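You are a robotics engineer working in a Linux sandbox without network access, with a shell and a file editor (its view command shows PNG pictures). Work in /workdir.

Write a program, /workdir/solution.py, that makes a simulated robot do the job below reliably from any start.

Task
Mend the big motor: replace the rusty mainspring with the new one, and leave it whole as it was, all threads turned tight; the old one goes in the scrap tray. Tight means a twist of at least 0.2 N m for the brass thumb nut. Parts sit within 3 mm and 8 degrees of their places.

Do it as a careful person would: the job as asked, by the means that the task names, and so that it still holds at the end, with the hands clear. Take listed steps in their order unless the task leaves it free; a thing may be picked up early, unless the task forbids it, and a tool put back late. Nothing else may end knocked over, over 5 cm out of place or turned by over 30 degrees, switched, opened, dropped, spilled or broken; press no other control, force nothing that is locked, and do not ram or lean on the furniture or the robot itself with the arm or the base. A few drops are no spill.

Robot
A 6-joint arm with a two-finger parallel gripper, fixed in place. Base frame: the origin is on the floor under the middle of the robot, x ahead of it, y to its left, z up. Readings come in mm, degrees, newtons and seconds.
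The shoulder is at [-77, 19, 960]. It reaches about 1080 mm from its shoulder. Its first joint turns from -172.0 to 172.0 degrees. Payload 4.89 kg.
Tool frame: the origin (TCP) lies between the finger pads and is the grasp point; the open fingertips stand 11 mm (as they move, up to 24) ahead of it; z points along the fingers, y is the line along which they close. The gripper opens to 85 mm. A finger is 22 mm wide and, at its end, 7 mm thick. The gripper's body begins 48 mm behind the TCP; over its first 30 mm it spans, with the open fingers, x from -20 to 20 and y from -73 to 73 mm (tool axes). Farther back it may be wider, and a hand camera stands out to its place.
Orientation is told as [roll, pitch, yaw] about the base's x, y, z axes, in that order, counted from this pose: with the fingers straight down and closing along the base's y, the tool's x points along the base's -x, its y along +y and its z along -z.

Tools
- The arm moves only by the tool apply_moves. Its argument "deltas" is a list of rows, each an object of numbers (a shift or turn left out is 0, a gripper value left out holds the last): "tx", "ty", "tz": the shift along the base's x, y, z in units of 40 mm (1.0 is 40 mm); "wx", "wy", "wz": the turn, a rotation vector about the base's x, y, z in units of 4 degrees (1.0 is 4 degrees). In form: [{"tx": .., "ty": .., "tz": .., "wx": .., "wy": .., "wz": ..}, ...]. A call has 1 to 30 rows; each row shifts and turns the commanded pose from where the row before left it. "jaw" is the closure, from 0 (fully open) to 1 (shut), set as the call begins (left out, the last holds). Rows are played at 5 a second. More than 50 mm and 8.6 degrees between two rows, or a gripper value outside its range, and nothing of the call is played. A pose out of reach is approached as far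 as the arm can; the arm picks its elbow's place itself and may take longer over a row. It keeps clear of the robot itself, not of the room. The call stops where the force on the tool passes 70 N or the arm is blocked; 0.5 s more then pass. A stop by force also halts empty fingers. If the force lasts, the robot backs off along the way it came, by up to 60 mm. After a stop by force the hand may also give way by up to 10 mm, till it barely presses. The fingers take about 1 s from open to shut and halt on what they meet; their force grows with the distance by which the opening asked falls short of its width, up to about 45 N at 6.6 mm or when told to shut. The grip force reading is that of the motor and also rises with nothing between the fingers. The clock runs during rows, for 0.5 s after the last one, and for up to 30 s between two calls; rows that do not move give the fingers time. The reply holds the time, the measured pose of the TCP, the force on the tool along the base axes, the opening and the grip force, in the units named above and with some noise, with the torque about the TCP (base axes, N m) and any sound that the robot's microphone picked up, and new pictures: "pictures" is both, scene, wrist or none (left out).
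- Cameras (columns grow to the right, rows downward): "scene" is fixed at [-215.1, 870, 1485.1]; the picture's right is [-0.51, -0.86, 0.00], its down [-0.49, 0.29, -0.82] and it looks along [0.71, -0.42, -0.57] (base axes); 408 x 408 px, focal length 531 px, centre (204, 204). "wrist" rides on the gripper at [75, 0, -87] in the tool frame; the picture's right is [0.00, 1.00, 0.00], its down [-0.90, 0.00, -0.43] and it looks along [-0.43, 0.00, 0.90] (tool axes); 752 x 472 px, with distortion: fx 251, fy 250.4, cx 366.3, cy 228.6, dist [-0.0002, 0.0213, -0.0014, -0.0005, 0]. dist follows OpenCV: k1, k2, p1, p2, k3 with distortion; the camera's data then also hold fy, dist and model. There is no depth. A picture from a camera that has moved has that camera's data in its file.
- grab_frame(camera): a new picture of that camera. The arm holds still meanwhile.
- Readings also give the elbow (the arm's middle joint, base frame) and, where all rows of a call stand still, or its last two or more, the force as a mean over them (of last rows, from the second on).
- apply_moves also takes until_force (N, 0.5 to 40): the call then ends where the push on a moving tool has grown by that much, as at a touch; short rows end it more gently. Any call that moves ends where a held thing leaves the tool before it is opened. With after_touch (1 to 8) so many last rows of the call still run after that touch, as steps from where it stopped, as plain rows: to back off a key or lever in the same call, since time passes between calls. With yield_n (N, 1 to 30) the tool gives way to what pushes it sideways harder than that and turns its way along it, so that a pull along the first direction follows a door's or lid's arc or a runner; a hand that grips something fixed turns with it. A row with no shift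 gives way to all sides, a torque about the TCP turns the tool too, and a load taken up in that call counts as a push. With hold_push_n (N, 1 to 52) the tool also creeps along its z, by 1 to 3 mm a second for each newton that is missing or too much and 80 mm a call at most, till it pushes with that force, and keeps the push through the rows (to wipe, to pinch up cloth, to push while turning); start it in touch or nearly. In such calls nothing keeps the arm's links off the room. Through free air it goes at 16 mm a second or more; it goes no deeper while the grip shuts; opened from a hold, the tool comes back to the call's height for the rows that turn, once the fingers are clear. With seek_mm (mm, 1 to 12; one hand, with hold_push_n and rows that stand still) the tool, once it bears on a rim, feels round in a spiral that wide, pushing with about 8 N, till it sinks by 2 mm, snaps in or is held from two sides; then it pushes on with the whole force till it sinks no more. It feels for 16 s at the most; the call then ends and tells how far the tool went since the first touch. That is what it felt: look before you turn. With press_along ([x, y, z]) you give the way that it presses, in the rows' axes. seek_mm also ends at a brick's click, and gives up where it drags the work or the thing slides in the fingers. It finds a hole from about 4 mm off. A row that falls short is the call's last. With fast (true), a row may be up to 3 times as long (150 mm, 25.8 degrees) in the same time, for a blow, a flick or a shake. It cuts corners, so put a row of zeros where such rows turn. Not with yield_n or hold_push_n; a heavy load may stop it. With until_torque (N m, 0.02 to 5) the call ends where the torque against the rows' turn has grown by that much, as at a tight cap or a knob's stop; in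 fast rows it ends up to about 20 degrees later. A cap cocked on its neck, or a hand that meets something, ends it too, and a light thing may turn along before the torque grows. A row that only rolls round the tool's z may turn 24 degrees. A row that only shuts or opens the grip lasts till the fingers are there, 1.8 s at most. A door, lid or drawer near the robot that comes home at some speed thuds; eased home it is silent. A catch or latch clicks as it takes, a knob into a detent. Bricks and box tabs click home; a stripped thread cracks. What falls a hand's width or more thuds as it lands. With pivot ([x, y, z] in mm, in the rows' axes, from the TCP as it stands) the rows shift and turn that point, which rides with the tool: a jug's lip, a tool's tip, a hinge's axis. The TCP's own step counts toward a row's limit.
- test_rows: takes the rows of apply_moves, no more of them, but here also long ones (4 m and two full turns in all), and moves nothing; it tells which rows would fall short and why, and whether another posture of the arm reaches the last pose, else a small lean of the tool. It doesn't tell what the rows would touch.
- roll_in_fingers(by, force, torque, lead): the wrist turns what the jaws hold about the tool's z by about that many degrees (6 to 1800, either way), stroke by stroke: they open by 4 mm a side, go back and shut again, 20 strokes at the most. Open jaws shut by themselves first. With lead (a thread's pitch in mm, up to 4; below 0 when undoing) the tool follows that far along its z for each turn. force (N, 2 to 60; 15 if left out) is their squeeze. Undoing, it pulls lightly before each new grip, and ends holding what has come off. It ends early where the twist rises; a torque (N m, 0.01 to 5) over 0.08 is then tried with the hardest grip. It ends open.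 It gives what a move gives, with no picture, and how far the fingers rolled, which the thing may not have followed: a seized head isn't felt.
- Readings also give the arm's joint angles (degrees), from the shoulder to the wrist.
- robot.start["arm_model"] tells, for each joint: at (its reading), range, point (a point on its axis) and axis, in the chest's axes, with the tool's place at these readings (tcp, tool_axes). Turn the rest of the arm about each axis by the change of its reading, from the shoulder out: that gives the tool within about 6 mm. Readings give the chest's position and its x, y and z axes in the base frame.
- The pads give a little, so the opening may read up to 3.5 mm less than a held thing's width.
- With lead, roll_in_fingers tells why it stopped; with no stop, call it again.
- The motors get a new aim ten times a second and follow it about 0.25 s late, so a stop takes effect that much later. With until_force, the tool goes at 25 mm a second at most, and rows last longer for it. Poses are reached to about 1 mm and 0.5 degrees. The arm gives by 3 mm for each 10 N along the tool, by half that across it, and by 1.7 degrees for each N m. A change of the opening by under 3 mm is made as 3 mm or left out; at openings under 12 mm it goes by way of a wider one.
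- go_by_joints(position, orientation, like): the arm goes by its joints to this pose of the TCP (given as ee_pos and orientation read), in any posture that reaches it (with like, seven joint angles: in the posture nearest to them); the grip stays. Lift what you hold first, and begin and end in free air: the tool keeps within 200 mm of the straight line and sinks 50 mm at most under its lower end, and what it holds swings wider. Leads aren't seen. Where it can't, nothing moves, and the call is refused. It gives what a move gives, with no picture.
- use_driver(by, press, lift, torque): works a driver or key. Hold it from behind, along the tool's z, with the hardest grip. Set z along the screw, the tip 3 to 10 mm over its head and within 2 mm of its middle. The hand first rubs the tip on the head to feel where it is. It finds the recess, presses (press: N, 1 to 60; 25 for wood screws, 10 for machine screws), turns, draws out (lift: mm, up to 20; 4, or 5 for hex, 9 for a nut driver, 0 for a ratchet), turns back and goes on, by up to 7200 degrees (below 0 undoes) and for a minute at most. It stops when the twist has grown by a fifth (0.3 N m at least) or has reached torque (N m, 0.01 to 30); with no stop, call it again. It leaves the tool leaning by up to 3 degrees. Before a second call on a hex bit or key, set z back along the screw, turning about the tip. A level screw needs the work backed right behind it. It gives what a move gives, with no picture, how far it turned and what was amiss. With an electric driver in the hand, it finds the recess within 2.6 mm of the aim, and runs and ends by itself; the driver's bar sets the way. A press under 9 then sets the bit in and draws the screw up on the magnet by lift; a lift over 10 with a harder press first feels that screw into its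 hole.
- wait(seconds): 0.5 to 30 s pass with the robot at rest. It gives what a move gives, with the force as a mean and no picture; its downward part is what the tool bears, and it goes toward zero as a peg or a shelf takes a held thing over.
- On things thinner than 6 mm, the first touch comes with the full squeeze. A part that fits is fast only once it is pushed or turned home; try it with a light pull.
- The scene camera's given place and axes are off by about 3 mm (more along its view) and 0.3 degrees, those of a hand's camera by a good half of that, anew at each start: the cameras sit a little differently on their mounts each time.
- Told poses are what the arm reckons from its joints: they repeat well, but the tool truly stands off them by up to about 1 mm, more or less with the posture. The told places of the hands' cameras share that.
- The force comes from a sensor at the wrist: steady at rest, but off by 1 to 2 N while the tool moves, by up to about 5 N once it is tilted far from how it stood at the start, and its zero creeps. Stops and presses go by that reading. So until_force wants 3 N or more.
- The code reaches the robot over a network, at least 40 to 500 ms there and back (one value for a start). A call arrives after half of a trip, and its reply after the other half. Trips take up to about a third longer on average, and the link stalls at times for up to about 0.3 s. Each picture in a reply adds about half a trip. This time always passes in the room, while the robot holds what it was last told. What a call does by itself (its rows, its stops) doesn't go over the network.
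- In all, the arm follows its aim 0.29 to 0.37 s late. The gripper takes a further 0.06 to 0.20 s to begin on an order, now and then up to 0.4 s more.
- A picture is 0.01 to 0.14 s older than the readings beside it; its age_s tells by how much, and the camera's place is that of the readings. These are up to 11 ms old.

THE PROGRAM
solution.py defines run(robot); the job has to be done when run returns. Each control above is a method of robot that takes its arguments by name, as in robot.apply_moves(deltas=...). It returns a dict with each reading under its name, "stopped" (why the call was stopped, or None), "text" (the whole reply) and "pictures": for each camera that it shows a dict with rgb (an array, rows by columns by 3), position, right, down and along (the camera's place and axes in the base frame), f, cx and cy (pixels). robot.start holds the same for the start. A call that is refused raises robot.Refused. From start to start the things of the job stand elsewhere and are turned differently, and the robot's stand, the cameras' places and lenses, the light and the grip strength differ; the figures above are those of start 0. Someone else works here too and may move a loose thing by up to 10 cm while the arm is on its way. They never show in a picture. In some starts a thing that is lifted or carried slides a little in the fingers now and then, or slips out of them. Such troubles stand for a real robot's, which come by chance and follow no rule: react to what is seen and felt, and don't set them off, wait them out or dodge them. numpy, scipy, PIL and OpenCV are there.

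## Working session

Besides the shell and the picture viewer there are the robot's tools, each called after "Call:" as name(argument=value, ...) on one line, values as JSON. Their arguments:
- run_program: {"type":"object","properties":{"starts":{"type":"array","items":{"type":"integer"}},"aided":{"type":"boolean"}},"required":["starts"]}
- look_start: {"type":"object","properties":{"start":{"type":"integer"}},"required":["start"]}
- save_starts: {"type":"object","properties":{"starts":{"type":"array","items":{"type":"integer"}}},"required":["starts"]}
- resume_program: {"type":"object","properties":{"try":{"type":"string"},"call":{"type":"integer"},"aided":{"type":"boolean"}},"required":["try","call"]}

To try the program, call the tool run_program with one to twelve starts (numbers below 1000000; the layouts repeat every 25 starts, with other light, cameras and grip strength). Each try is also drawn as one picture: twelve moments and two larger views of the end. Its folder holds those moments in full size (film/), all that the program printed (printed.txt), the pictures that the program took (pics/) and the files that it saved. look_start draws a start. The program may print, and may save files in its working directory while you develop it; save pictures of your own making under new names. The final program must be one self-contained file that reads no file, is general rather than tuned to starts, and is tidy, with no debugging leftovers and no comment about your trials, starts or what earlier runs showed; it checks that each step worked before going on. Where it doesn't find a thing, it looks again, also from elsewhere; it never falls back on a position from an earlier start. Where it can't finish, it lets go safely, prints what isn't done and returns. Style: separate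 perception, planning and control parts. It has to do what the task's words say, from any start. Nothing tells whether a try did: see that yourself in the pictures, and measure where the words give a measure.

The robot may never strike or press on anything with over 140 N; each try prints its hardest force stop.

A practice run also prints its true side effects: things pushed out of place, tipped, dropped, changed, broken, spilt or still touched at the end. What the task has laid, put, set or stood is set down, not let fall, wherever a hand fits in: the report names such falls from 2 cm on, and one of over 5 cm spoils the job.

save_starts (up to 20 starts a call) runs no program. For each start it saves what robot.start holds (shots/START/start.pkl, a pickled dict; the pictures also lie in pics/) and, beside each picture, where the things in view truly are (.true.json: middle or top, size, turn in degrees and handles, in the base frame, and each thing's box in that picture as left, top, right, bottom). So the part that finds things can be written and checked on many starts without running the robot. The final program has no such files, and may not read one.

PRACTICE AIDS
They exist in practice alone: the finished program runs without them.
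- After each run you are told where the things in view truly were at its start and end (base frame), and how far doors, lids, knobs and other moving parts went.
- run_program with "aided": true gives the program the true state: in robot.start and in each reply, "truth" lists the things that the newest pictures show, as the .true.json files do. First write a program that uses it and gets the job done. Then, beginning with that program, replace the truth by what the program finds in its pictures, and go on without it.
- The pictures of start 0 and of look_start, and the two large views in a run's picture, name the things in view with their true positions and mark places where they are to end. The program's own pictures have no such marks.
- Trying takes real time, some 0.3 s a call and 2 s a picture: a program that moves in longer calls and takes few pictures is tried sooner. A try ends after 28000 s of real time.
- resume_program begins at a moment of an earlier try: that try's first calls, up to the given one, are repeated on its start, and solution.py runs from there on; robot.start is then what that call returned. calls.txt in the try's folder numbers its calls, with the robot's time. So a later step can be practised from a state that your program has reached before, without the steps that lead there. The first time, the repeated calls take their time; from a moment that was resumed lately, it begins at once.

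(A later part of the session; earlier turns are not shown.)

```bash
cd /workdir && cat src/a_parts.py src/c_plan.py
```

```text
"""Mend the big clockwork motor: strip it, swap the mainspring, and build it up again.

Lengths are in mm and angles in degrees. The file has five parts: the things of the job, perception,
planning, control, and the job itself. The motor's own frame lies on the bench under its middle, with
its first axis along the top plate, pointing away from the winding knob.
"""
from dataclasses import dataclass, replace

import cv2
import numpy as np
from scipy import ndimage
from scipy.optimize import least_squares, minimize
from scipy.signal import fftconvolve
from scipy.spatial.transform import Rotation

UP = np.array([0.0, 0.0, 1.0])


class Trouble(Exception):
    """A step did not work out."""


class Missing(Trouble):
    """A thing was looked for everywhere in vain."""


class Dropped(Trouble):
    """The fingers lost a part, at about this place."""

    def __init__(self, part, place):
        super().__init__(f"the {part.name} slipped out of the fingers")
        self.part, self.place = part, place


def heading(yaw):
    return np.array([np.cos(np.radians(yaw)), np.sin(np.radians(yaw)), 0.0])


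def bearing(vector):
    return float(np.degrees(np.arctan2(vector[1], vector[0])))


def wrap(angle, period=360.0):
    return (angle + period / 2) % period - period / 2


def flat(vector):
    return float(np.hypot(vector[0], vector[1]))


def at_height(point, z):
    return np.array([point[0], point[1], z], float)


def unit(vector):
    return vector / max(np.linalg.norm(vector), 1e-9)


def turn(axis, angle):
    return Rotation.from_euler(axis, angle, degrees=True).as_matrix()


@dataclass(frozen=True, eq=False)
class Place:
    """Where an upright thing stands: the middle of its foot, and its turn about the vertical."""
    foot: np.ndarray
    yaw: float = 0.0

    def point(self, along=0.0, across=0.0, up=0.0):
        return self.foot + along * heading(self.yaw) + across * heading(self.yaw + 90) + up * UP

    def covers(self, points, size):
        """Which points lie under a thing here: size is its length and width, or the radius of a round one."""
        local = (points - self.foot)[..., :2] @ turn("z", self.yaw)[:2, :2]
        if np.ndim(size):
            return (np.abs(local) <= np.divide(size, 2)).all(-1)
        return np.linalg.norm(local, axis=-1) <= size


@dataclass(frozen=True, eq=False)
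class Lie:
    """How a round thing lies, upright or not: its middle, and its axis from foot to top."""
    middle: np.ndarray
    axis: np.ndarray

    @property
    def tilt(self):
        return float(np.degrees(np.arctan2(flat(self.axis), self.axis[2])))


# ======================================================================================================
# The things of the job
# ======================================================================================================

@dataclass(frozen=True, eq=False)
class Edge:
    """A level edge of a thing: its height over the foot, and points on it with their outward normals.

    A weight below zero stands for an edge that the thing does not have.
    """
    height: float
    points: np.ndarray
    normals: np.ndarray
    weight: float = 1.0
    blur: float = 0.0
    near_side: bool = False


def circles(height, radius, centres=((0.0, 0.0),), **details):
    angles = np.linspace(0, 2 * np.pi, int(24 * radius) + 24, endpoint=False)
    ring = np.column_stack([np.cos(angles), np.sin(angles)])
    points = np.concatenate([np.asarray(centre) + radius * ring for centre in centres])
    return Edge(height, points, np.tile(ring, (len(centres), 1)), **details)


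def sides(height, axis, distance, stretch, **details):
    """Two straight edges that face along an axis at that distance, each stretch mirrored about the axis."""
    steps = np.arange(*stretch, 0.25)
    points = np.array([(side * distance, end * step) for side in (-1, 1) for end in (-1, 1) for step in steps])
    normals = np.sign(points) * (1, 0)
    order = [axis, 1 - axis]
    return Edge(height, points[:, order], normals[:, order], **details)


@dataclass(frozen=True, eq=False)
class Part:
    """A part that comes off the motor. Heights are counted from its own foot unless they say otherwise."""
    name: str
    edges: tuple
    clear_score: float   # how well its edges fit at the least when it is in plain view
    colour: str
    steps: tuple         # of a round part: radius, bottom and top of each cylinder that it is made of ...
    bores: tuple         # ... radius and height of each open end of its bore ...
    rests: tuple         # ... and the tilts at which it can lie on the bench
    radius: float        # of the room that it takes on the bench
    height: float
    width: float         # between the fingers
    tips: float          # height of the fingertips in the grasp
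    along: float         # its place in the motor's frame ...
    seat: float          # ... the height of its foot there, over the bench ...
    entries: tuple       # ... the heights at which its foot meets the tip of a post ...
    drive: float = 0.0   # ... and how far it must be screwed or pressed down from where it comes to rest


ARBOR, PIN, STUD = -24.0, 12.5, 63.5
MOTOR_SIZE, BASE_TOP, POST_TOP = (170.0, 104.0), 10.0, 80.0
PLATE_SIZE, PLATE_TOP = (152.0, 50.8), 58.0
PLATE_HOLES = 12.7 * np.array([[i - 5.5, j - 1.5] for i in range(12) for j in range(4)])
TRAY_SIZE, TRAY_FLOOR, TRAY_HEIGHT = (115.0, 100.0), 4.0, 24.0

HOLE = (circles(0.0, 2.05),)
BASE = (sides(9.0, 0, 84.7, (36, 48)), sides(9.0, 1, 51.7, (0, 80)))
FITTINGS = (circles(79.4, 14.0, [(ARBOR, 0)], blur=1.0), circles(70.9, 11.9, [(-STUD, 0), (STUD, 0)], blur=1.5),
            sides(PLATE_TOP, 1, 25.4, (0, 74), weight=0.5, blur=1.0))
PLATE_KEY = (circles(11.8, 3.2, [(ARBOR, 0)]), circles(11.8, 2.8, [(PIN, 0)]))

KNOB = Part("winding knob", (circles(17.4, 14.0), circles(0.0, 14.4, weight=0.5, blur=0.5, near_side=True)),
            clear_score=0.53, colour="black",
            steps=((14.6, 0.0, 15.1), (13.2, 15.1, 19.1)), bores=((2.0, 0.0),), rests=(0, 90, 180),
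            radius=15.0, height=19.2, width=30.0, tips=3.0, along=ARBOR, seat=62.0, entries=(76.0,), drive=3.0)
NUTS = tuple(Part(name, (circles(12.9, 11.9, blur=0.5), circles(12.9, 3.2), circles(12.9, 7.5, weight=-1.0)),
                  clear_score=0.46, colour="brass",
                  steps=((7.0, 0.0, 4.0), (12.3, 4.0, 13.0)), bores=((3.2, 0.0), (3.2, 13.0)), rests=(0, 90, 180),
                  radius=12.5, height=12.9, width=24.8, tips=2.0, along=along, seat=58.0, entries=(67.0,), drive=6.0)
             for name, along in (("first thumb nut", -STUD), ("second thumb nut", STUD)))
PLATE = Part("top plate", (circles(11.8, 2.05, PLATE_HOLES), sides(12.0, 0, 76.0, (0, 23), weight=0.25),
                           sides(12.0, 1, 25.4, (0, 74), weight=0.25)),
             clear_score=0.5, colour="green", steps=(), bores=(), rests=(),
             radius=80.0, height=12.0, width=50.7, tips=1.5, along=0.0, seat=46.0, entries=(66.0, 57.0))
UPTURNED_PLATE = replace(PLATE, edges=(circles(1.0, 2.05, PLATE_HOLES), PLATE.edges[2]), clear_score=0.36)
RATCHET = Part("ratchet wheel", (circles(18.9, 8.0), circles(19.7, 3.5)),
               clear_score=0.45, colour="steel",
               steps=((12.9, 0.0, 5.9), (7.7, 5.9, 19.5)), bores=((3.2, 0.0), (3.2, 19.5)), rests=(0, 111, 180),
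               radius=14.0, height=19.7, width=16.0, tips=8.0, along=ARBOR, seat=33.7, entries=(76.0,))
WHEEL = Part("train wheel", (circles(36.9, 7.0, weight=0.5), circles(37.7, 2.95), circles(23.5, 20.4, blur=0.7)),
             clear_score=0.45, colour="brass",
             steps=((7.9, 0.0, 19.5), (20.9, 19.5, 23.2), (6.8, 23.2, 37.3)),
             bores=((2.9, 0.0), (2.9, 37.3)), rests=(0, 57, 135, 180),
             radius=21.5, height=37.7, width=13.9, tips=24.5, along=PIN, seat=15.7, entries=(62.0,))
OLD_SPRING = Part("rusty mainspring", (circles(18.0, 25.6), circles(18.0, 5.2), circles(18.0, 3.1)),
                  clear_score=0.41, colour="rust",
                  steps=((29.0, 0.0, 3.5), (25.8, 3.5, 18.0)), bores=((3.1, 0.0), (3.1, 18.0)), rests=(0, 180),
                  radius=30.0, height=18.2, width=52.0, tips=5.0, along=ARBOR, seat=15.7, entries=(76.0,))
NEW_SPRING = replace(OLD_SPRING, name="new mainspring", clear_score=0.62, colour="blue",
                     edges=(circles(18.1, 24.4), circles(17.5, 6.1), circles(18.1, 3.5)))
STACK = (KNOB, *NUTS, PLATE, RATCHET, WHEEL)    # what has to come off to get at the mainspring, in that order


def footprint(part):
    return PLATE_SIZE if part is PLATE else part.radius


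def extent(part, lie, direction):
    """How far a round part reaches from its middle in a direction."""
    along = lie.axis @ direction
    return max((z - part.height / 2) * along + radius * np.sqrt(max(1 - along ** 2, 0))
               for radius, *ends in part.steps for z in ends)


def underside(part, lie):
    return lie.middle[..., 2] - extent(part, lie, -UP)

# ======================================================================================================
# Planning
# ======================================================================================================

FIRST_AXIS = np.array([60.0, 0.0, 960.0])
SIDE_OFFSET, WRIST_LINK, HAND_LENGTH, ARM_LENGTH = 134.0, 100.0, 242.0, 806.0
WRIST_RANGE = 162.0
CAMERA_AHEAD = 75.0
FINGER_PLAY = 18.0       # how much wider than a part the fingers open for it
TRAVEL_HEIGHT = 122.0    # of the tool over the bench, with empty fingers
CARRY_HEIGHT = 88.0      # of a held part's foot, to clear the motor's posts
HANGING_LENGTH, HANGING_ANGLE = 138.0, 95.0      # of the top plate, as it is turned over


@dataclass(frozen=True, eq=False)
class Pose:
    """A pose of the tool. It looks along its yaw, and a lean tips the fingers that way."""
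    position: np.ndarray
    yaw: float
    lean: float = 0.0

    @property
    def axes(self):
        return turn("z", self.yaw) @ turn("y", -self.lean) @ np.diag([-1.0, 1.0, -1.0])

    def shifted(self, shift):
        return replace(self, position=self.position + shift)

    def at(self, z):
        return replace(self, position=at_height(self.position, z))


def fingertips(opening):
    """How far the fingertips stand ahead of the tool's origin at this opening."""
    return 57.15 * np.sqrt(1 - (opening / 114.3 - 0.096) ** 2) - 33.6


def arm_plane(wrist):
    """The first joint's angle for this place of the wrist, and the wrist's distance in the arm's plane."""
    away = wrist - FIRST_AXIS
    distance = np.sqrt(max(flat(away) ** 2 - SIDE_OFFSET ** 2, 1.0))
    return bearing(away) - np.degrees(np.arctan2(SIDE_OFFSET, distance)), distance


def posture(pose):
    """For a pose: where the forearm ends in the arm's plane (distance and height), and the last joint's angle."""
    x, y, z = pose.axes.T
    wrist = pose.position - HAND_LENGTH * z
    first, distance = arm_plane(wrist)
    link = unit(np.cross(z, heading(first + 90)))
    forearm = (distance - WRIST_LINK * link @ heading(first), wrist[2] - WRIST_LINK * link[2])
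    return forearm, bearing((-link @ x, link @ y))


def wrist_turn(pose):
    return posture(pose)[1]


def reachable(pose, wrist_rise=70.0):
    """Whether the arm takes this pose with its wrist so far above the tool."""
    (distance, height), last_joint = posture(pose)
    stretch = np.hypot(distance, height - FIRST_AXIS[2])
    return 300 < stretch < ARM_LENGTH and abs(last_joint) < WRIST_RANGE and height > pose.position[2] + wrist_rise


def outward(point):
    return bearing(point - FIRST_AXIS)


def behind_robot(point, eye):
    """Whether the robot's own column stands in the line of sight to a point."""
    return min(flat(spot - FIRST_AXIS) for spot in np.linspace(eye, point, 50)) < 250


def within_reach(pose):
    """The pose, drawn toward the robot as far as the arm needs."""
    for _ in range(60):
        if reachable(pose):
            break
        pose = pose.shifted(-10 * heading(outward(pose.position)))
    return pose


def overlook(point, height):
    """A pose from which the camera sees the bench around the point, clear of the fingers."""
    yaw = outward(point)
    return within_reach(Pose(point + height * UP + (CAMERA_AHEAD - 0.25 * (height + 87)) * heading(yaw), yaw))


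@dataclass(frozen=True, eq=False)
class Hold:
    """A part in the fingers: its foot in the tool's axes, the tool's turn and lean against it, and the opening."""
    part: Part
    foot: np.ndarray
    twist: float
    lean: float
    width: float

    def seen_at(self, place, position, axes):
        """The hold, corrected by a sighting of the part while the tool stood as given."""
        return replace(self, foot=(place.foot - position) @ axes, twist=bearing(axes[:, 1]) - 90 - place.yaw)

    def pose_for(self, place):
        """The tool's pose that brings the part to that place."""
        pose = Pose(place.foot, place.yaw + self.twist, self.lean)
        return pose.shifted(-pose.axes @ self.foot)

    def place_at(self, position, axes):
        return Place(position + axes @ self.foot, bearing(axes[:, 1]) - 90 - self.twist)


def grasp_pose(part, place, yaw, lean=0.0):
    """The pose that takes the part with the lower corners of the fingertips at their proper height."""
    pose = Pose(place.point(up=part.tips + 11 * np.sin(np.radians(lean))), yaw, lean)
    pads = place.point(up=part.tips + 8)
    if lean:
        ahead = fingertips(part.width) - (pads[2] - pose.position[2]) / np.cos(np.radians(lean))
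        return replace(pose, position=pads - ahead * pose.axes[:, 2])
    return pose.shifted(fingertips(part.width) * UP)


def planned_hold(part, place, grasp):
    return Hold(part, (place.foot - grasp.position) @ grasp.axes, grasp.yaw - place.yaw, grasp.lean, part.width)


def working_yaw(motor):
    """The hand's turn for work on the motor: the fingers close across it."""
    ends = (motor.yaw + 180, motor.yaw)
    return next(yaw for yaw in ends if abs(wrist_turn(Pose(motor.foot, yaw))) < 135)


class Bench:
    """A map of the bare bench around the motor."""

    def __init__(self, middle):
        self.grid = Grid(middle, 300, 2.0)
        self.cell_points = self.grid.points()[..., :2]
        self.bare = np.zeros(self.cell_points.shape[:2], bool)
        self.seen = self.bare.copy()
        self.edges = []

    def update(self, view):
        bare, shown = bare_bench(view, self.grid)
        shown &= np.linalg.norm(self.cell_points - view.origin[:2], axis=-1) < 1.3 * (view.origin - self.grid.middle)[2]
        self.bare = np.where(shown, bare, self.bare)
        self.seen |= shown
        self.edges += bench_edges(self.bare, self.seen, self.grid)

    def edge_distance(self, points):
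        """How far points lie inside the bench's nearest edge."""
        distances = [offset - points[..., :2] @ normal for normal, offset in self.edges]
        return np.min(distances + [np.full(points.shape[:-1], 1000.0)], axis=0)

    def mark(self, place, size, bare):
        self.bare[self.grid.covered(place, size)] = bare

    def clearance(self, things):
        """A function that tells the free room around points, given (place, size) of the things known."""
        free = self.bare & (self.edge_distance(self.cell_points) > 0)
        for place, size in things:
            free &= ~self.grid.covered(place, size)
        room = ndimage.distance_transform_edt(free) * self.grid.cell
        return lambda points: ndimage.map_coordinates(room, self.grid.cells(points).T[::-1], order=1)


def choose_spot(hold, motor, room, edge_distance):
    """A free place on the bench for a held part: near the motor, away from the edge, well within reach."""
    part = hold.part
    along, across = (axis.ravel() for axis in np.meshgrid(np.arange(-340, 341, 10.0), np.arange(-200, 201, 10.0)))
    spots = motor.point(along[:, None], across[:, None])
    spine, half_width = ((-52, -26, 0, 26, 52), part.width / 2) if part is PLATE else ((0,), part.radius)
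    gap = np.min([room(spots + offset * heading(motor.yaw)) for offset in spine], axis=0) - half_width
    finger = (part.width + FINGER_PLAY + 8) / 2 * heading(motor.yaw + 90)
    finger_gap = np.minimum(room(spots + finger), room(spots - finger))
    costs = (np.hypot(along - part.along, across) + 12 * np.maximum(30 - gap, 0)
             + 1.2 * np.maximum(110 - edge_distance(spots), 0))
    for margin in (8, 2):
        for yaw in (motor.yaw, motor.yaw + 180):
            free = (gap > margin) & (finger_gap > margin + 2)
            for offset in range(40, 221, 30) if hold.lean < -30 else ():
                under_hand = spots + offset * heading(yaw + hold.twist)
                free &= room(under_hand) > 14 + 2 * margin if offset <= 100 else ~over_posts(under_hand, motor, 45)
            for foot in spots[free][np.argsort(costs[free])]:
                low = hold.pose_for(Place(foot + 10 * heading(outward(foot)), yaw))
                high = low.shifted(100 * UP)
                if reachable(low) and reachable(high) and reachable(replace(high, lean=0.0)):
                    return Place(foot, yaw)
    raise Trouble(f"there is no free room on the bench for the {part.name}")


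def upright_grasps(part, place, motor, room):
    """Grasps in reach as (cost, pose), the best first.

    A good one has room for the fingers, a view that the motor does not block, and is like the one on the motor.
    """
    wanted = working_yaw(motor) + (place.yaw - motor.yaw if part is PLATE else 0.0)
    yaws = wanted + (np.array([0, 180]) if part is PLATE else np.arange(0, 360, 15))
    side = (part.width + FINGER_PLAY) / 2
    grasps = []
    for lean in (0, 8, 14, 20, 26, 32, 38):
        for yaw in yaws:
            pose = grasp_pose(part, place, yaw, lean)
            if not (reachable(pose) and reachable(pose.at(motor.foot[2] + TRAVEL_HEIGHT))):
                continue
            hand = Place(place.foot, yaw)
            fingers = [hand.point(x, sign * (side + y)) for x in (-9, 9) for y in (3, 9) for sign in (-1, 1)]
            bulk = [hand.point(0, sign * (side + 30)) for sign in (-1, 1)]
            bulk += [pose.position - (CAMERA_AHEAD if lean else 30.0) * heading(yaw)]
            crowding = np.maximum(3 - room(fingers), 0).sum() + sum(over_posts(point, motor) for point in bulk) * 10
            grasps.append((10 * crowding + (60 + 2 * lean if lean else 0) + abs(wrap(yaw - wanted)) / 6, pose))
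    return sorted(grasps, key=lambda grasp: grasp[0])


def stray_grasps(part, lie, motor, room):
    """Ways to take a fallen part, as (cost, pose, its width there, hold).

    Taken across its widest step it can be turned toward upright; any other way it is only moved into the open.
    """
    _, bottom, top = max(part.steps)
    ways = []
    for yaw in np.arange(0, 360, 10.0):
        across = heading(yaw + 90)
        left, right = extent(part, lie, across), extent(part, lie, -across)
        step = ((bottom + top) / 2 - part.height / 2) * lie.axis
        hand, half = Place(lie.middle + step + ((left - right) / 2 - step @ across) * across, yaw), (left + right) / 2
        fingers = [hand.point(x, sign * (half + y)) for x in (-9, 9) for y in (6, 15) for sign in (-1, 1)]
        for lean, aside in ((0, 0), (0, -6), (0, 6), (12, 0), (12, -6), (25, 0)):
            pose = Pose(hand.point(aside), yaw, lean)
            along = pose.axes[:, 2]
            depth = min(7.0, (hand.foot[2] - underside(part, lie) - 1.5 - 11 * flat(along)) / -along[2])
            pose = pose.shifted((depth - fingertips(2 * half)) * along)
            if depth < -1 or not (reachable(pose) and reachable(pose.at(motor.foot[2] + TRAVEL_HEIGHT))):
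                continue
            hold, tilt = righting_hold(part, lie, pose, working_yaw(motor) - motor.yaw)
            crowding = np.maximum(5 - room(fingers), 0).sum() + 25 * in_motor(hand_points(pose, 2 * half + 14), motor)
            askew = min(max(tilt - 10, 0) + 200 * abs(lie.axis @ across), 90 + tilt / 3)
            ways.append((2 * crowding + askew + 0.4 * lean + 3 * abs(aside), pose, 2 * half, hold))
    return ways


def righting_hold(part, lie, grasp, twist):
    """The hold that brings a part grasped so nearest to upright, and the tilt that is left.

    Its foot is the lowest point of part and fingertips, under the part's middle.
    """
    def carried(pose):
        rotation = pose.axes @ grasp.axes.T
        return Lie(pose.position + rotation @ (lie.middle - grasp.position), rotation @ lie.axis)

    pose = min((replace(grasp, lean=lean) for lean in np.arange(-60, 26, 5.0)),
               key=lambda pose: carried(pose).tilt + 0.1 * abs(pose.lean))
    along = pose.axes[:, 2]
    tips = pose.position[2] + fingertips(2 * max(part.steps)[0]) * along[2] - 11 * flat(along)
    foot = at_height(carried(pose).middle, min(tips, underside(part, carried(pose))))
    narrowest = min(part.width, part.height)
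    return Hold(part, (foot - pose.position) @ pose.axes, twist, pose.lean, narrowest), carried(pose).tilt


def fallen_plate_grasps(lie, motor, room):
    """Ways to take the top plate across its width as it lies, as (cost, pose, width, hold)."""
    ways = []
    bottom = lie.middle[2] - PLATE.height / 2 - PLATE_SIZE[0] / 2 * abs(lie.axis[2])
    lowest = at_height(lie.middle, max(bottom, motor.foot[2]))
    for along in range(-60, 61, 20):
        under = lie.middle + along * lie.axis - PLATE.height / 2 * UP
        place = Place(at_height(under, max(under[2], motor.foot[2] + 1)), bearing(lie.axis))
        for cost, pose in upright_grasps(PLATE, place, motor, room)[:1]:
            hold = planned_hold(PLATE, Place(lowest, place.yaw), pose)
            sides_over_posts = over_posts(np.array([place.point(0, side) for side in (-45, 45)]), motor, 0).sum()
            ways.append((cost + abs(along) + 100 * sides_over_posts, pose, PLATE.width, hold))
    return ways


def choose_way(ways, failures):
    """The cheapest way to take a part; one that is like a grasp that has failed costs more."""
    def cost(way):
        unlike = [np.hypot(flat(way[1].position - pose.position) / 25, wrap(way[1].yaw - pose.yaw, 180) / 30)
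                  for pose in failures]
        return way[0] + 150 * np.exp(-np.square(unlike)).sum()

    return min(ways, key=cost)[1:]


def toppling(lie, motor):
    """For the top plate on its side: a pose behind its top edge, and the push that tips it away from the motor."""
    end = max((lie.middle + along * lie.axis for along in (-55, 55)), key=lambda point: flat(point - motor.foot))
    away = heading(bearing(lie.axis) + 90)
    away *= np.sign(away @ (lie.middle - motor.foot))
    return within_reach(Pose(end - 36 * away + (10 + fingertips(0)) * UP, outward(end))), 75 * away


def turning_over(place, motor):
    """How to turn the upturned top plate end over end on its spot.

    Gives the grasp near one end, and the pose in which the plate hangs just past plumb over where that end lay.
    """
    ends = [Place(place.foot - PLATE_SIZE[0] / 2 * heading(yaw), yaw) for yaw in (place.yaw, place.yaw + 180)]
    for lean in (25, 15):
        for near, far in ((0, 0), (1, 1), (0, 1), (1, 0)):
            grasp = grasp_pose(PLATE, Place(ends[near].point(PLATE_SIZE[0] - HANGING_LENGTH)), ends[near].yaw, lean)
            raised = Pose(ends[far].point(up=HANGING_LENGTH + 35), ends[far].yaw, lean - HANGING_ANGLE)
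            camera = grasp.position - (CAMERA_AHEAD + lean) * heading(grasp.yaw)
            if reachable(grasp) and reachable(raised, wrist_rise=30.0) and not over_posts(camera, motor):
                return grasp, raised
    raise Trouble("there is no room to turn the top plate over")


def over_posts(points, motor, margin=14.0):
    return motor.covers(points, np.add(PLATE_SIZE, 2 * margin))


def in_motor(points, motor):
    """How many of the points lie in the motor's base or among its posts."""
    heights = points[:, 2] - motor.foot[2]
    in_base = motor.covers(points, np.add(MOTOR_SIZE, 4)) & (heights < BASE_TOP + 1)
    return np.sum(in_base | over_posts(points, motor, 5) & (heights < POST_TOP))


def hand_points(pose, opening):
    """Points on the outside of the fingers, the gripper's body and the camera."""
    side, tip = opening / 2, fingertips(opening)
    flank = [(11, side, tip), (11, side + 7, tip), (11, side + 14, tip - 30), (20, side + 32, -48), (35, 25, -80)]
    points = [(ahead * x, left * y, z) for x, y, z in flank for ahead in (-1, 1) for left in (-1, 1)]
    points += [(CAMERA_AHEAD, y, -75) for y in (-25, 25)]
    return pose.position + points @ pose.axes.T


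def choose_scrap_spot(hold, tray):
    """How to hold the spring and where to stand it in the tray, with room for the fingers to open."""
    for lean in (0, 6, 12, 18):
        tipped = replace(hold, lean=hold.lean + lean)
        middle = tray.point(up=TRAY_FLOOR + hold.part.radius * np.sin(np.radians(lean)))
        for inset in (0, 8):
            for skew in (0, 20, -20, 40, -40):
                spots = [Place(middle - inset * heading(outward(middle)), tray.yaw + side + skew - hold.twist)
                         for side in (90, -90)]
                for spot in sorted(spots, key=lambda spot: abs(wrist_turn(tipped.pose_for(spot)))):
                    if reachable(tipped.pose_for(spot)) and reachable(tipped.pose_for(spot).shifted(85 * UP)):
                        return tipped, spot
    raise Trouble("the scrap tray is out of reach")


def search_pattern(part):
    """Small shifts (along, across, turn) to try where a part does not go onto its post at once."""
    rings = [(radius * np.cos(angle), radius * np.sin(angle), 0.0) for radius, count in ((0.7, 6), (1.4, 8))
             for angle in np.arange(count) * 2 * np.pi / count]
    turns = [(0.0, 0.0, 0.5), (0.0, 0.0, -0.5)] if part is PLATE else []
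    return [(0.0, 0.0, 0.0)] * 2 + turns + rings
```

```bash
cd /workdir && cat src/d_arm.py && sed -n 1,300p src/e_job.py
```

```text
# ======================================================================================================
# Control
# ======================================================================================================

def row(shift=(0, 0, 0), rotation=(0, 0, 0)):
    values = np.r_[np.divide(shift, 40.0), np.divide(rotation, 4.0)]
    return dict(zip(("tx", "ty", "tz", "wx", "wy", "wz"), map(float, values)))


class Arm:
    """The robot's controls in terms of poses, with its last readings."""

    def __init__(self, robot):
        self.robot = robot
        self.reply = robot.start
        self.mount = np.zeros(6)
        self.hold = None
        picture = robot.start["pictures"]["wrist"]
        self.camera_offset = (picture["position"] - self.position) @ View(picture).told_axes

    @property
    def position(self):
        return np.array(self.reply["ee_pos"], float)

    @property
    def axes(self):
        return turn("xyz", self.reply["orientation"]) @ np.diag([-1.0, 1.0, -1.0])

    @property
    def pose(self):
        axes = self.axes
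        return Pose(self.position, bearing(axes[:, 1]) - 90, float(np.degrees(np.arcsin(-axes[2, 0]))))

    @property
    def opening(self):
        return self.reply["gripper_width"]

    @property
    def force(self):
        return np.array(self.reply.get("mean force", self.reply["force"]), float)

    @property
    def held_place(self):
        return self.hold.place_at(self.position, self.axes)

    def play(self, rows, **options):
        for first in range(0, len(rows), 30):
            self.reply = self.robot.apply_moves(deltas=rows[first:first + 30], **options)
            if self.reply["stopped"]:
                break
        stopped = self.reply["stopped"]
        if self.hold and (self.opening < self.hold.width - 5 or "left the tool" in (stopped or "")):
            dropped = Dropped(self.hold.part, self.held_place)
            self.release(dropped.part.width + FINGER_PLAY)
            raise dropped
        return stopped

    def rows_to(self, goal, speed):
        """Rows that ease from the present pose to the goal, turning the wrist the way that it is free."""
        start, axes = self.pose, self.axes
        joints = self.reply["joint angles"]
        sweep = joints[6] - wrist_turn(goal) + wrap(arm_plane(goal.position)[0] - joints[0])
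        swing = sweep + wrap(goal.yaw - start.yaw - sweep)
        way, tip = goal.position - start.position, goal.lean - start.lean
        count = int(max(np.linalg.norm(way) / speed, (np.hypot(swing, tip) + 2) / 7.5) + 1)
        pace = np.minimum(1.0, np.minimum(np.arange(1, count + 3), np.arange(count + 2, 0, -1)) / 2.0)
        pace = pace / pace.sum() if count > 1 else np.ones(1)
        rows = []
        for share, done in zip(pace, np.cumsum(pace)):
            then = Pose(goal.position, start.yaw + done * swing, start.lean + done * tip).axes
            rows.append(row(share * way, Rotation.from_matrix(then @ axes.T).as_rotvec(degrees=True)))
            axes = then
        return rows

    def move(self, goal, speed=35.0, opening=None):
        """Go through free air, at so many mm a row."""
        options = {} if opening is None else {"jaw": float(np.clip(1 - opening / 85.0, 0, 1))}
        for _ in range(3):
            stopped = self.play(self.rows_to(goal, speed) + [row()], **options)
            if np.linalg.norm(goal.position - self.position) < 3:
                return
            if stopped and "left the tool" not in stopped:
                break
        raise Trouble("the arm did not get where it was sent")

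    def travel(self, goal, height, opening=None):
        """Go up to at least this height, over to the goal, and down or up to it; the hand turns upright."""
        speed = 25.0 if self.hold else 35.0
        if self.position[2] < height - 2:
            self.move(within_reach(self.pose.at(height)), speed)
        over = goal.at(max(height, goal.position[2]))
        if max(abs(self.pose.lean), abs(goal.lean)) > 4 and abs(wrap(goal.yaw - self.pose.yaw)) > 10:
            for pose in (self.pose, over):
                self.move(within_reach(replace(pose, lean=0.0)), speed, opening)
        if goal.position[2] < height - 2:
            self.move(within_reach(over), speed, opening)
        self.move(goal, speed, opening)

    def swing_to(self, goal):
        """Go to a pose high over the bench, round the robot's column if it lies far to one side."""
        first, last = outward(self.position), outward(goal.position)
        height = max(self.position[2], goal.position[2])
        for yaw in np.linspace(first, last, int(abs(last - first) / 50) + 2)[1:-1]:
            self.move(Pose(at_height(FIRST_AXIS + 650 * heading(yaw), height), yaw))
        self.move(goal)

    def settle(self, goal, tolerance=0.35):
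        """Go closely to a pose. Each move lands a little off anew, so a miss is corrected only in part."""
        for _ in range(4):
            miss = goal.position - self.position
            twist = Rotation.from_matrix(goal.axes @ self.axes.T).as_rotvec(degrees=True)
            worst = max(flat(miss), abs(miss[2]) / 2, np.linalg.norm(twist))
            if worst < tolerance:
                return
            if worst > 1.2:
                self.move(goal)
            else:
                self.play([row(0.6 * miss, 0.6 * twist), row()])

    def feel(self, shift, force, step=2.0):
        """Move until a touch of this force; tells whether there was one."""
        count = int(np.clip(np.linalg.norm(shift) / step + 1, 1, 30))
        return bool(self.play([row(np.divide(shift, count))] * count, until_force=force))

    def swing_down(self, length, start, lean):
        """Lower the fingertips along an arc of this radius, from an angle over the bench behind them to near
        level ahead, while the hand comes to this lean."""
        pose, angles = self.pose, np.radians(np.linspace(start, 176, 21))
        arc = length * (np.outer(-np.cos(angles), heading(pose.yaw)) + np.outer(np.sin(angles), UP))
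        tip = (pose.lean - lean) / 20 * heading(pose.yaw + 90)
        pads = (fingertips(self.opening) - 5) * self.axes[:, 2]
        self.play([row(step, tip) for step in np.diff(arc, axis=0)], pivot=pads.tolist(), until_force=30)

    def grip(self, opening):
        self.play([row()] * 3, jaw=float(np.clip(1 - opening / 85.0, 0, 1)))

    def release(self, opening):
        self.hold = None
        self.grip(opening)

    def unload(self, zero):
        """Rise until the tool no longer presses."""
        for _ in range(4):
            self.play([row()] * 2)
            push = self.force[2] - zero
            if push < 2:
                return
            self.play([row(0.3 * push / 4 * UP)] * 4)

    def twist(self, by=0.0):
        """Turn about the vertical; gives the moment against a clockwise turn."""
        self.play([row(rotation=(0, 0, by / 2))] * 2)
        return self.reply["moment"][2]

    def roll(self, by, **options):
        self.reply = self.robot.roll_in_fingers(by=by, **options)
        return self.reply["stopped"] or ""

    def look(self):
        """A picture from the hand, placed by the tool's own reading so that the two agree."""
        self.play([row()], pictures="wrist")
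        picture = self.reply["pictures"]["wrist"]
        position = self.position + View(picture).told_axes @ self.camera_offset
        return View({**picture, "position": position}, self.mount)

    def look_from_scene(self):
        return View(self.robot.grab_frame(camera="scene")["pictures"]["scene"])


# ======================================================================================================
# The job
# ======================================================================================================

BENCH_GUESS = 760.0      # a usual bench height, only to aim the first look
TOUCH, SNAP_PUSH = 4.0, 34.0
THREAD_PITCH = 1.0
TIGHT_AIM, TIGHT_ENOUGH = 0.34, 0.26
ROLLING_RANGE = 260.0    # how far from where it fell a part is looked for
SURE_FIT, LEAST_FIT = 0.33, 0.18    # of a fallen part's outline
ATTEMPTS, SEARCHES = 8, 3


@dataclass(frozen=True, eq=False)
class Record:
    """A view to compare later ones with: its pose, and where the parts were at the time."""
    pose: Pose
    view: View
    places: dict


class Job:
    def __init__(self, robot):
        self.arm = Arm(robot)
        self.motor = self.bench = self.tray = None
        self.base_error = None      # how the base's outline is seen to lie against the motor's true place
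        self.places = {}            # where the parts that are off the motor were last known to be
        self.astray = set()         # parts that were dropped or are hemmed in, till they are seen standing
        self.records = []           # the latest view of the motor, then wide views of the bench
        self.failed_grasps = []     # poses in which a part was not got hold of

    @property
    def level(self):
        return self.motor.foot[2]

    def seat(self, part, rise=0.0):
        return Place(self.motor.point(part.along, 0, part.seat + rise), self.motor.yaw)

    def whereabouts(self):
        return {part: self.places.get(part, self.seat(part)) for part in (*STACK, OLD_SPRING, NEW_SPRING)}

    def go_to(self, pose, opening=None):
        """Go to a pose by a way that clears the motor, with whatever is held."""
        hold, height = self.arm.hold, self.level + TRAVEL_HEIGHT
        if hold:
            height = hold.pose_for(Place(self.motor.point(up=CARRY_HEIGHT + abs(hold.lean) / 2))).position[2]
        self.arm.travel(pose, height, opening)

    def look_from(self, pose):
        self.go_to(pose, None if self.arm.hold else 85)
        return self.arm.look()

    # ---- Getting to know the place -------------------------------------------------------------------

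    def first_views(self):
        """The scene camera's picture, then views from the hand all around the robot."""
        arm, start = self.arm, outward(self.arm.position)
        yield arm.look_from_scene()
        for yaw in sorted(np.arange(-135, 136, 45.0), key=lambda yaw: abs(yaw - start)):
            arm.swing_to(Pose(at_height(FIRST_AXIS + 700 * heading(yaw), BENCH_GUESS + 360), yaw))
            yield arm.look()

    def find_motor(self):
        arm = self.arm
        grid = Grid(at_height(FIRST_AXIS, BENCH_GUESS + PLATE_TOP), 420, 2.5)
        for wide_view in self.first_views():
            for patch in patches(wide_view, "green", grid, PLATE_SIZE):
                guess = Place(at_height(patch.foot, BENCH_GUESS), patch.yaw)
                if 450 < flat(guess.foot - FIRST_AXIS) < 930 and not behind_robot(guess.foot, wide_view.origin):
                    arm.swing_to(overlook(guess.foot, 280))
                    arm.move(overlook(guess.foot, 170), opening=85)
                    view = arm.look()
                    motor = sight_motor(view, guess)
                    if motor:
                        return view, motor
                    arm.move(overlook(guess.foot, 280))
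        raise Missing("the motor was not found")

    def calibrate(self, first_view, motor):
        """Fix the camera's mount and the motor's place by views from all sides and one touch."""
        arm, views = self.arm, [first_view]
        front = arm_plane(motor.foot)[0]
        for along, yaw in ((0, front - 90), (-50, front), (50, front), (0, front + 90), (0, front + 150)):
            arm.move(within_reach(Pose(motor.point(along, 0, TRAVEL_HEIGHT - 5) + 12 * heading(yaw), yaw)))
            views.append(arm.look())
        arm.mount, self.motor = fit_mount(views, motor)
        rise = self.feel_top(PLATE, margin=12.0)
        if rise is None or abs(rise) > 10:
            raise Trouble("the top plate was not felt where it was seen")
        arm.mount[:3] += rise * UP @ first_view.told_axes
        self.motor = Place(self.motor.point(up=rise), self.motor.yaw)
        base = self.look_at_base()
        if flat(base.foot - self.motor.foot) > 4:
            raise Trouble("the motor's base is not under its top plate")
        self.base_error = (base.foot - self.motor.foot, base.yaw - self.motor.yaw)
        self.bench = Bench(self.motor.foot)

    def look_at_base(self):
        yaw = working_yaw(self.motor)
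        for height in (140, 175, 240):
            pose = within_reach(Pose(self.motor.point(up=height) + 40 * heading(yaw), yaw))
            view = self.look_from(pose)
            base = sight_base(view, self.motor)
            if base:
                if not self.astray:
                    self.records[:1] = [Record(pose, view, self.whereabouts())]
                return base
        raise Trouble("the motor's base was not seen")

    def track_motor(self):
        """The motor stands loose on the bench, so its place is taken anew before each part."""
        for _ in range(3):
            base, before = self.look_at_base(), self.motor
            self.motor = Place(base.foot - self.base_error[0], base.yaw - self.base_error[1])
            if flat(self.motor.foot - before.foot) < 8:
                return

    def lookouts(self):
        """Points from above which the whole bench within reach is seen."""
        return [self.motor.point(along) + out * heading(outward(self.motor.foot))
                for out in (0, -120, 140) for along in (0, 220, -220)]

    def survey(self, pose):
        view = self.look_from(pose)
        self.bench.update(view)
        self.tray = sight_tray(view, self.motor.foot, 0.2) or self.tray
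        return view

    def room(self, without=None):
        """The free room on the bench, as if the given part were not there."""
        things = [(self.motor, np.add(MOTOR_SIZE, 12))] + ([(self.tray, TRAY_SIZE)] if self.tray else [])
        things += [(place, footprint(part)) for part, place in self.places.items() if part is not without]
        return self.bench.clearance(things)

    def look_at(self, part, guess):
        """Look at a part from above; gives its place, or None if it does not stand there."""
        pose = Pose(at_height(guess.foot, self.level + TRAVEL_HEIGHT), working_yaw(self.motor))
        view = self.look_from(pose if reachable(pose) else within_reach(replace(pose, yaw=outward(guess.foot))))
        place = sight_part(view, part, guess, 14.0)
        return plate_way_round(view, place) if place and part is PLATE else place

    def upright_guesses(self, part, points):
        """Where the part may stand, as seen from above these points."""
        taken = [place.foot for other, place in self.places.items() if part not in (other, PLATE)]
        for point in (at_height(point, self.level) for point in points):
            found = likely_places(self.survey(overlook(point, 170)), part, Grid(point, 280, 0.8))
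            for guess in [guess for guess in found if all(flat(guess.foot - foot) > 12 for foot in taken)][:3]:
                taken.append(guess.foot)
                yield guess

    def guesses(self, part):
        """Where a part may stand: where it was left, near there, where it has fallen, or anywhere."""
        last = self.places.get(part)
        if last and part not in self.astray:
            yield last
            yield from self.upright_guesses(part, [last.foot])
        if last:
            yield from self.round_up_plate() if part is PLATE else self.round_up(part)
        yield from self.upright_guesses(part, ([last.foot] if last else []) + self.lookouts())

    def find(self, part):
        for guess in self.guesses(part):
            place = self.look_at(part, guess)
            if place:
                self.places[part] = place
                self.astray.discard(part)
                return place
        raise Missing(f"the {part.name} was not found")

    def find_tray(self):
        points = ([self.tray.foot] if self.tray else []) + self.lookouts()
        for point in points:
            tray = sight_tray(self.look_from(overlook(point, 200)), at_height(point, self.level))
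            tray = tray and sight_tray(self.look_from(overlook(tray.foot, 150)), tray.foot, 0.15)
            if tray:
                self.tray = tray
                return tray
        raise Missing("the scrap tray was not found")

    def feel_top(self, part, margin=5.0):
        """Touch a part on the motor, beside its post; gives how high it is over its seat, if it is there."""
        arm, opening = self.arm, 9.0
        top = self.seat(part).point(33.0 if part is PLATE else 0.0, 0, part.height + fingertips(opening))
        above = Pose(at_height(top, self.level + TRAVEL_HEIGHT), working_yaw(self.motor))
        self.go_to(above, opening)
        arm.grip(opening)
        touched = arm.feel(top + margin * UP - arm.position, TOUCH, 4.0) or arm.feel(-2 * margin * UP, TOUCH, 1.0)
        rise = arm.position[2] - top[2]
        arm.move(above)
        return rise if touched else None

    # ---- Taking and leaving parts --------------------------------------------------------------------

    def next_way(self, part, ways):
        """The way in which to take a part from the bench; it counts as failed until the part is lifted."""
        if not ways:
            self.astray.add(part)
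            raise Trouble(f"the {part.name} is out of reach")
        way = choose_way(ways, self.failed_grasps)
        self.failed_grasps.append(way[0])
        return way

    def reach_down(self, part, pose):
        """Bring the open fingers straight down to a pose at a part."""
        arm = self.arm
        if arm.feel(pose.position - arm.position, 2 * TOUCH, 5.0):
            if part in self.places:
                self.astray.add(part)
            raise Trouble(f"the fingers met something on the way to the {part.name}")
        arm.settle(pose, 0.45)

    def close_on(self, hold, widest=0.0):
        arm, part = self.arm, hold.part
        arm.grip(0)
        if not hold.width - 3 < arm.opening < max(hold.width, widest) + 3:
            arm.grip(max(part.width, arm.opening) + FINGER_PLAY)
            raise Trouble(f"the fingers did not close on the {part.name}")
        arm.hold = hold

    def measure_hold(self):
        """See where the held part sits; gives how far that is from where it was thought to be, if it shows."""
        arm = self.arm
        view, thought = arm.look(), arm.held_place
        seen = sight_part(view, arm.hold.part, thought, 5.0, between_fingers=True)
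        if seen is None:
            return 0.0
        arm.hold = arm.hold.seen_at(seen, arm.position, arm.axes)
        return flat(seen.foot - thought.foot)

    def pick_up(self, part):
        """Take a part from the bench, watching it on the way down in case someone moves it."""
        arm = self.arm
        place = self.find(part)
        self.bench.mark(place, np.add(footprint(part), 18), bare=True)
        grasp, = self.next_way(part, upright_grasps(part, place, self.motor, self.room(without=part)))
        if part is not PLATE:
            place = Place(place.foot, self.motor.yaw + grasp.yaw - working_yaw(self.motor))
        self.go_to(grasp.at(self.level + TRAVEL_HEIGHT), part.width + FINGER_PLAY)
        for height in (part.height - part.tips + 8, 0.0):
            self.reach_down(part, grasp.shifted(height * UP))
            seen = sight_part(arm.look(), part, place, 6.0, between_fingers=True)
            if seen is None or flat(seen.foot - place.foot) > 4:
                raise Trouble(f"the {part.name} is no longer where it was")
            grasp, place = grasp_pose(part, seen, grasp.yaw + seen.yaw - place.yaw, grasp.lean), seen
        self.close_on(planned_hold(part, place, grasp))
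        pushed_up = arm.position[2] - grasp.position[2]
        arm.hold = planned_hold(part, place, grasp.shifted(pushed_up * UP))
        askew = self.measure_hold() > 2.2 or pushed_up > 2.5
        del self.places[part]
        arm.move(arm.pose.shifted(12 * UP), 6.0)
        if askew:
            raise Trouble(f"the {part.name} sits askew in the fingers")
        self.failed_grasps.clear()

    def lower_onto(self, place):
        """Carry the held part over a place and lower it; gives how high over it the part came to rest."""
        arm = self.arm
        self.go_to(arm.hold.pose_for(place).shifted(45 * UP))
        touched = (arm.feel(-37 * UP, TOUCH, 4.0) or arm.feel(-18 * UP, TOUCH, 1.0)
                   or arm.feel(min(place.foot[2] + 10 - arm.position[2], -2.0) * UP, TOUCH))
        return arm.held_place.foot[2] - place.foot[2] if touched else np.inf

    def let_go(self, play=FINGER_PLAY):
        arm = self.arm
        arm.release(arm.opening + play)
        arm.move(arm.pose.shifted(25 * UP), 8.0)

    def park(self):
        """Stand the held part on a free spot of the bench."""
        arm, part = self.arm, self.arm.hold.part
        for leeway in (6.0, 6.0, 12.0, 20.0):
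            spot = choose_spot(arm.hold, self.motor, self.room(), self.bench.edge_distance)
            if self.lower_onto(spot) < leeway:
                self.places[part] = Place(at_height(arm.held_place.foot, self.level), spot.yaw)
                return self.let_go()
            self.bench.mark(spot, 15.0, bare=False)
        raise Trouble(f"the {part.name} could not be set down")

    # ---- Troubles ------------------------------------------------------------------------------------

    def persist(self, step, part):
        searches_left = SEARCHES
        for attempts_left in reversed(range(ATTEMPTS)):
            try:
                return step(part)
            except Trouble as trouble:
                searches_left -= isinstance(trouble, Missing)
                if not (attempts_left and searches_left):
                    raise
                print(f"{trouble}; trying again")
                self.recover(trouble)

    def recover(self, trouble=None):
        """After a trouble: put down what is still held, note what has fallen, and come away.

        A part that was lost over its post is first taken to have slid back onto that.
        """
        arm = self.arm
        try:
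```

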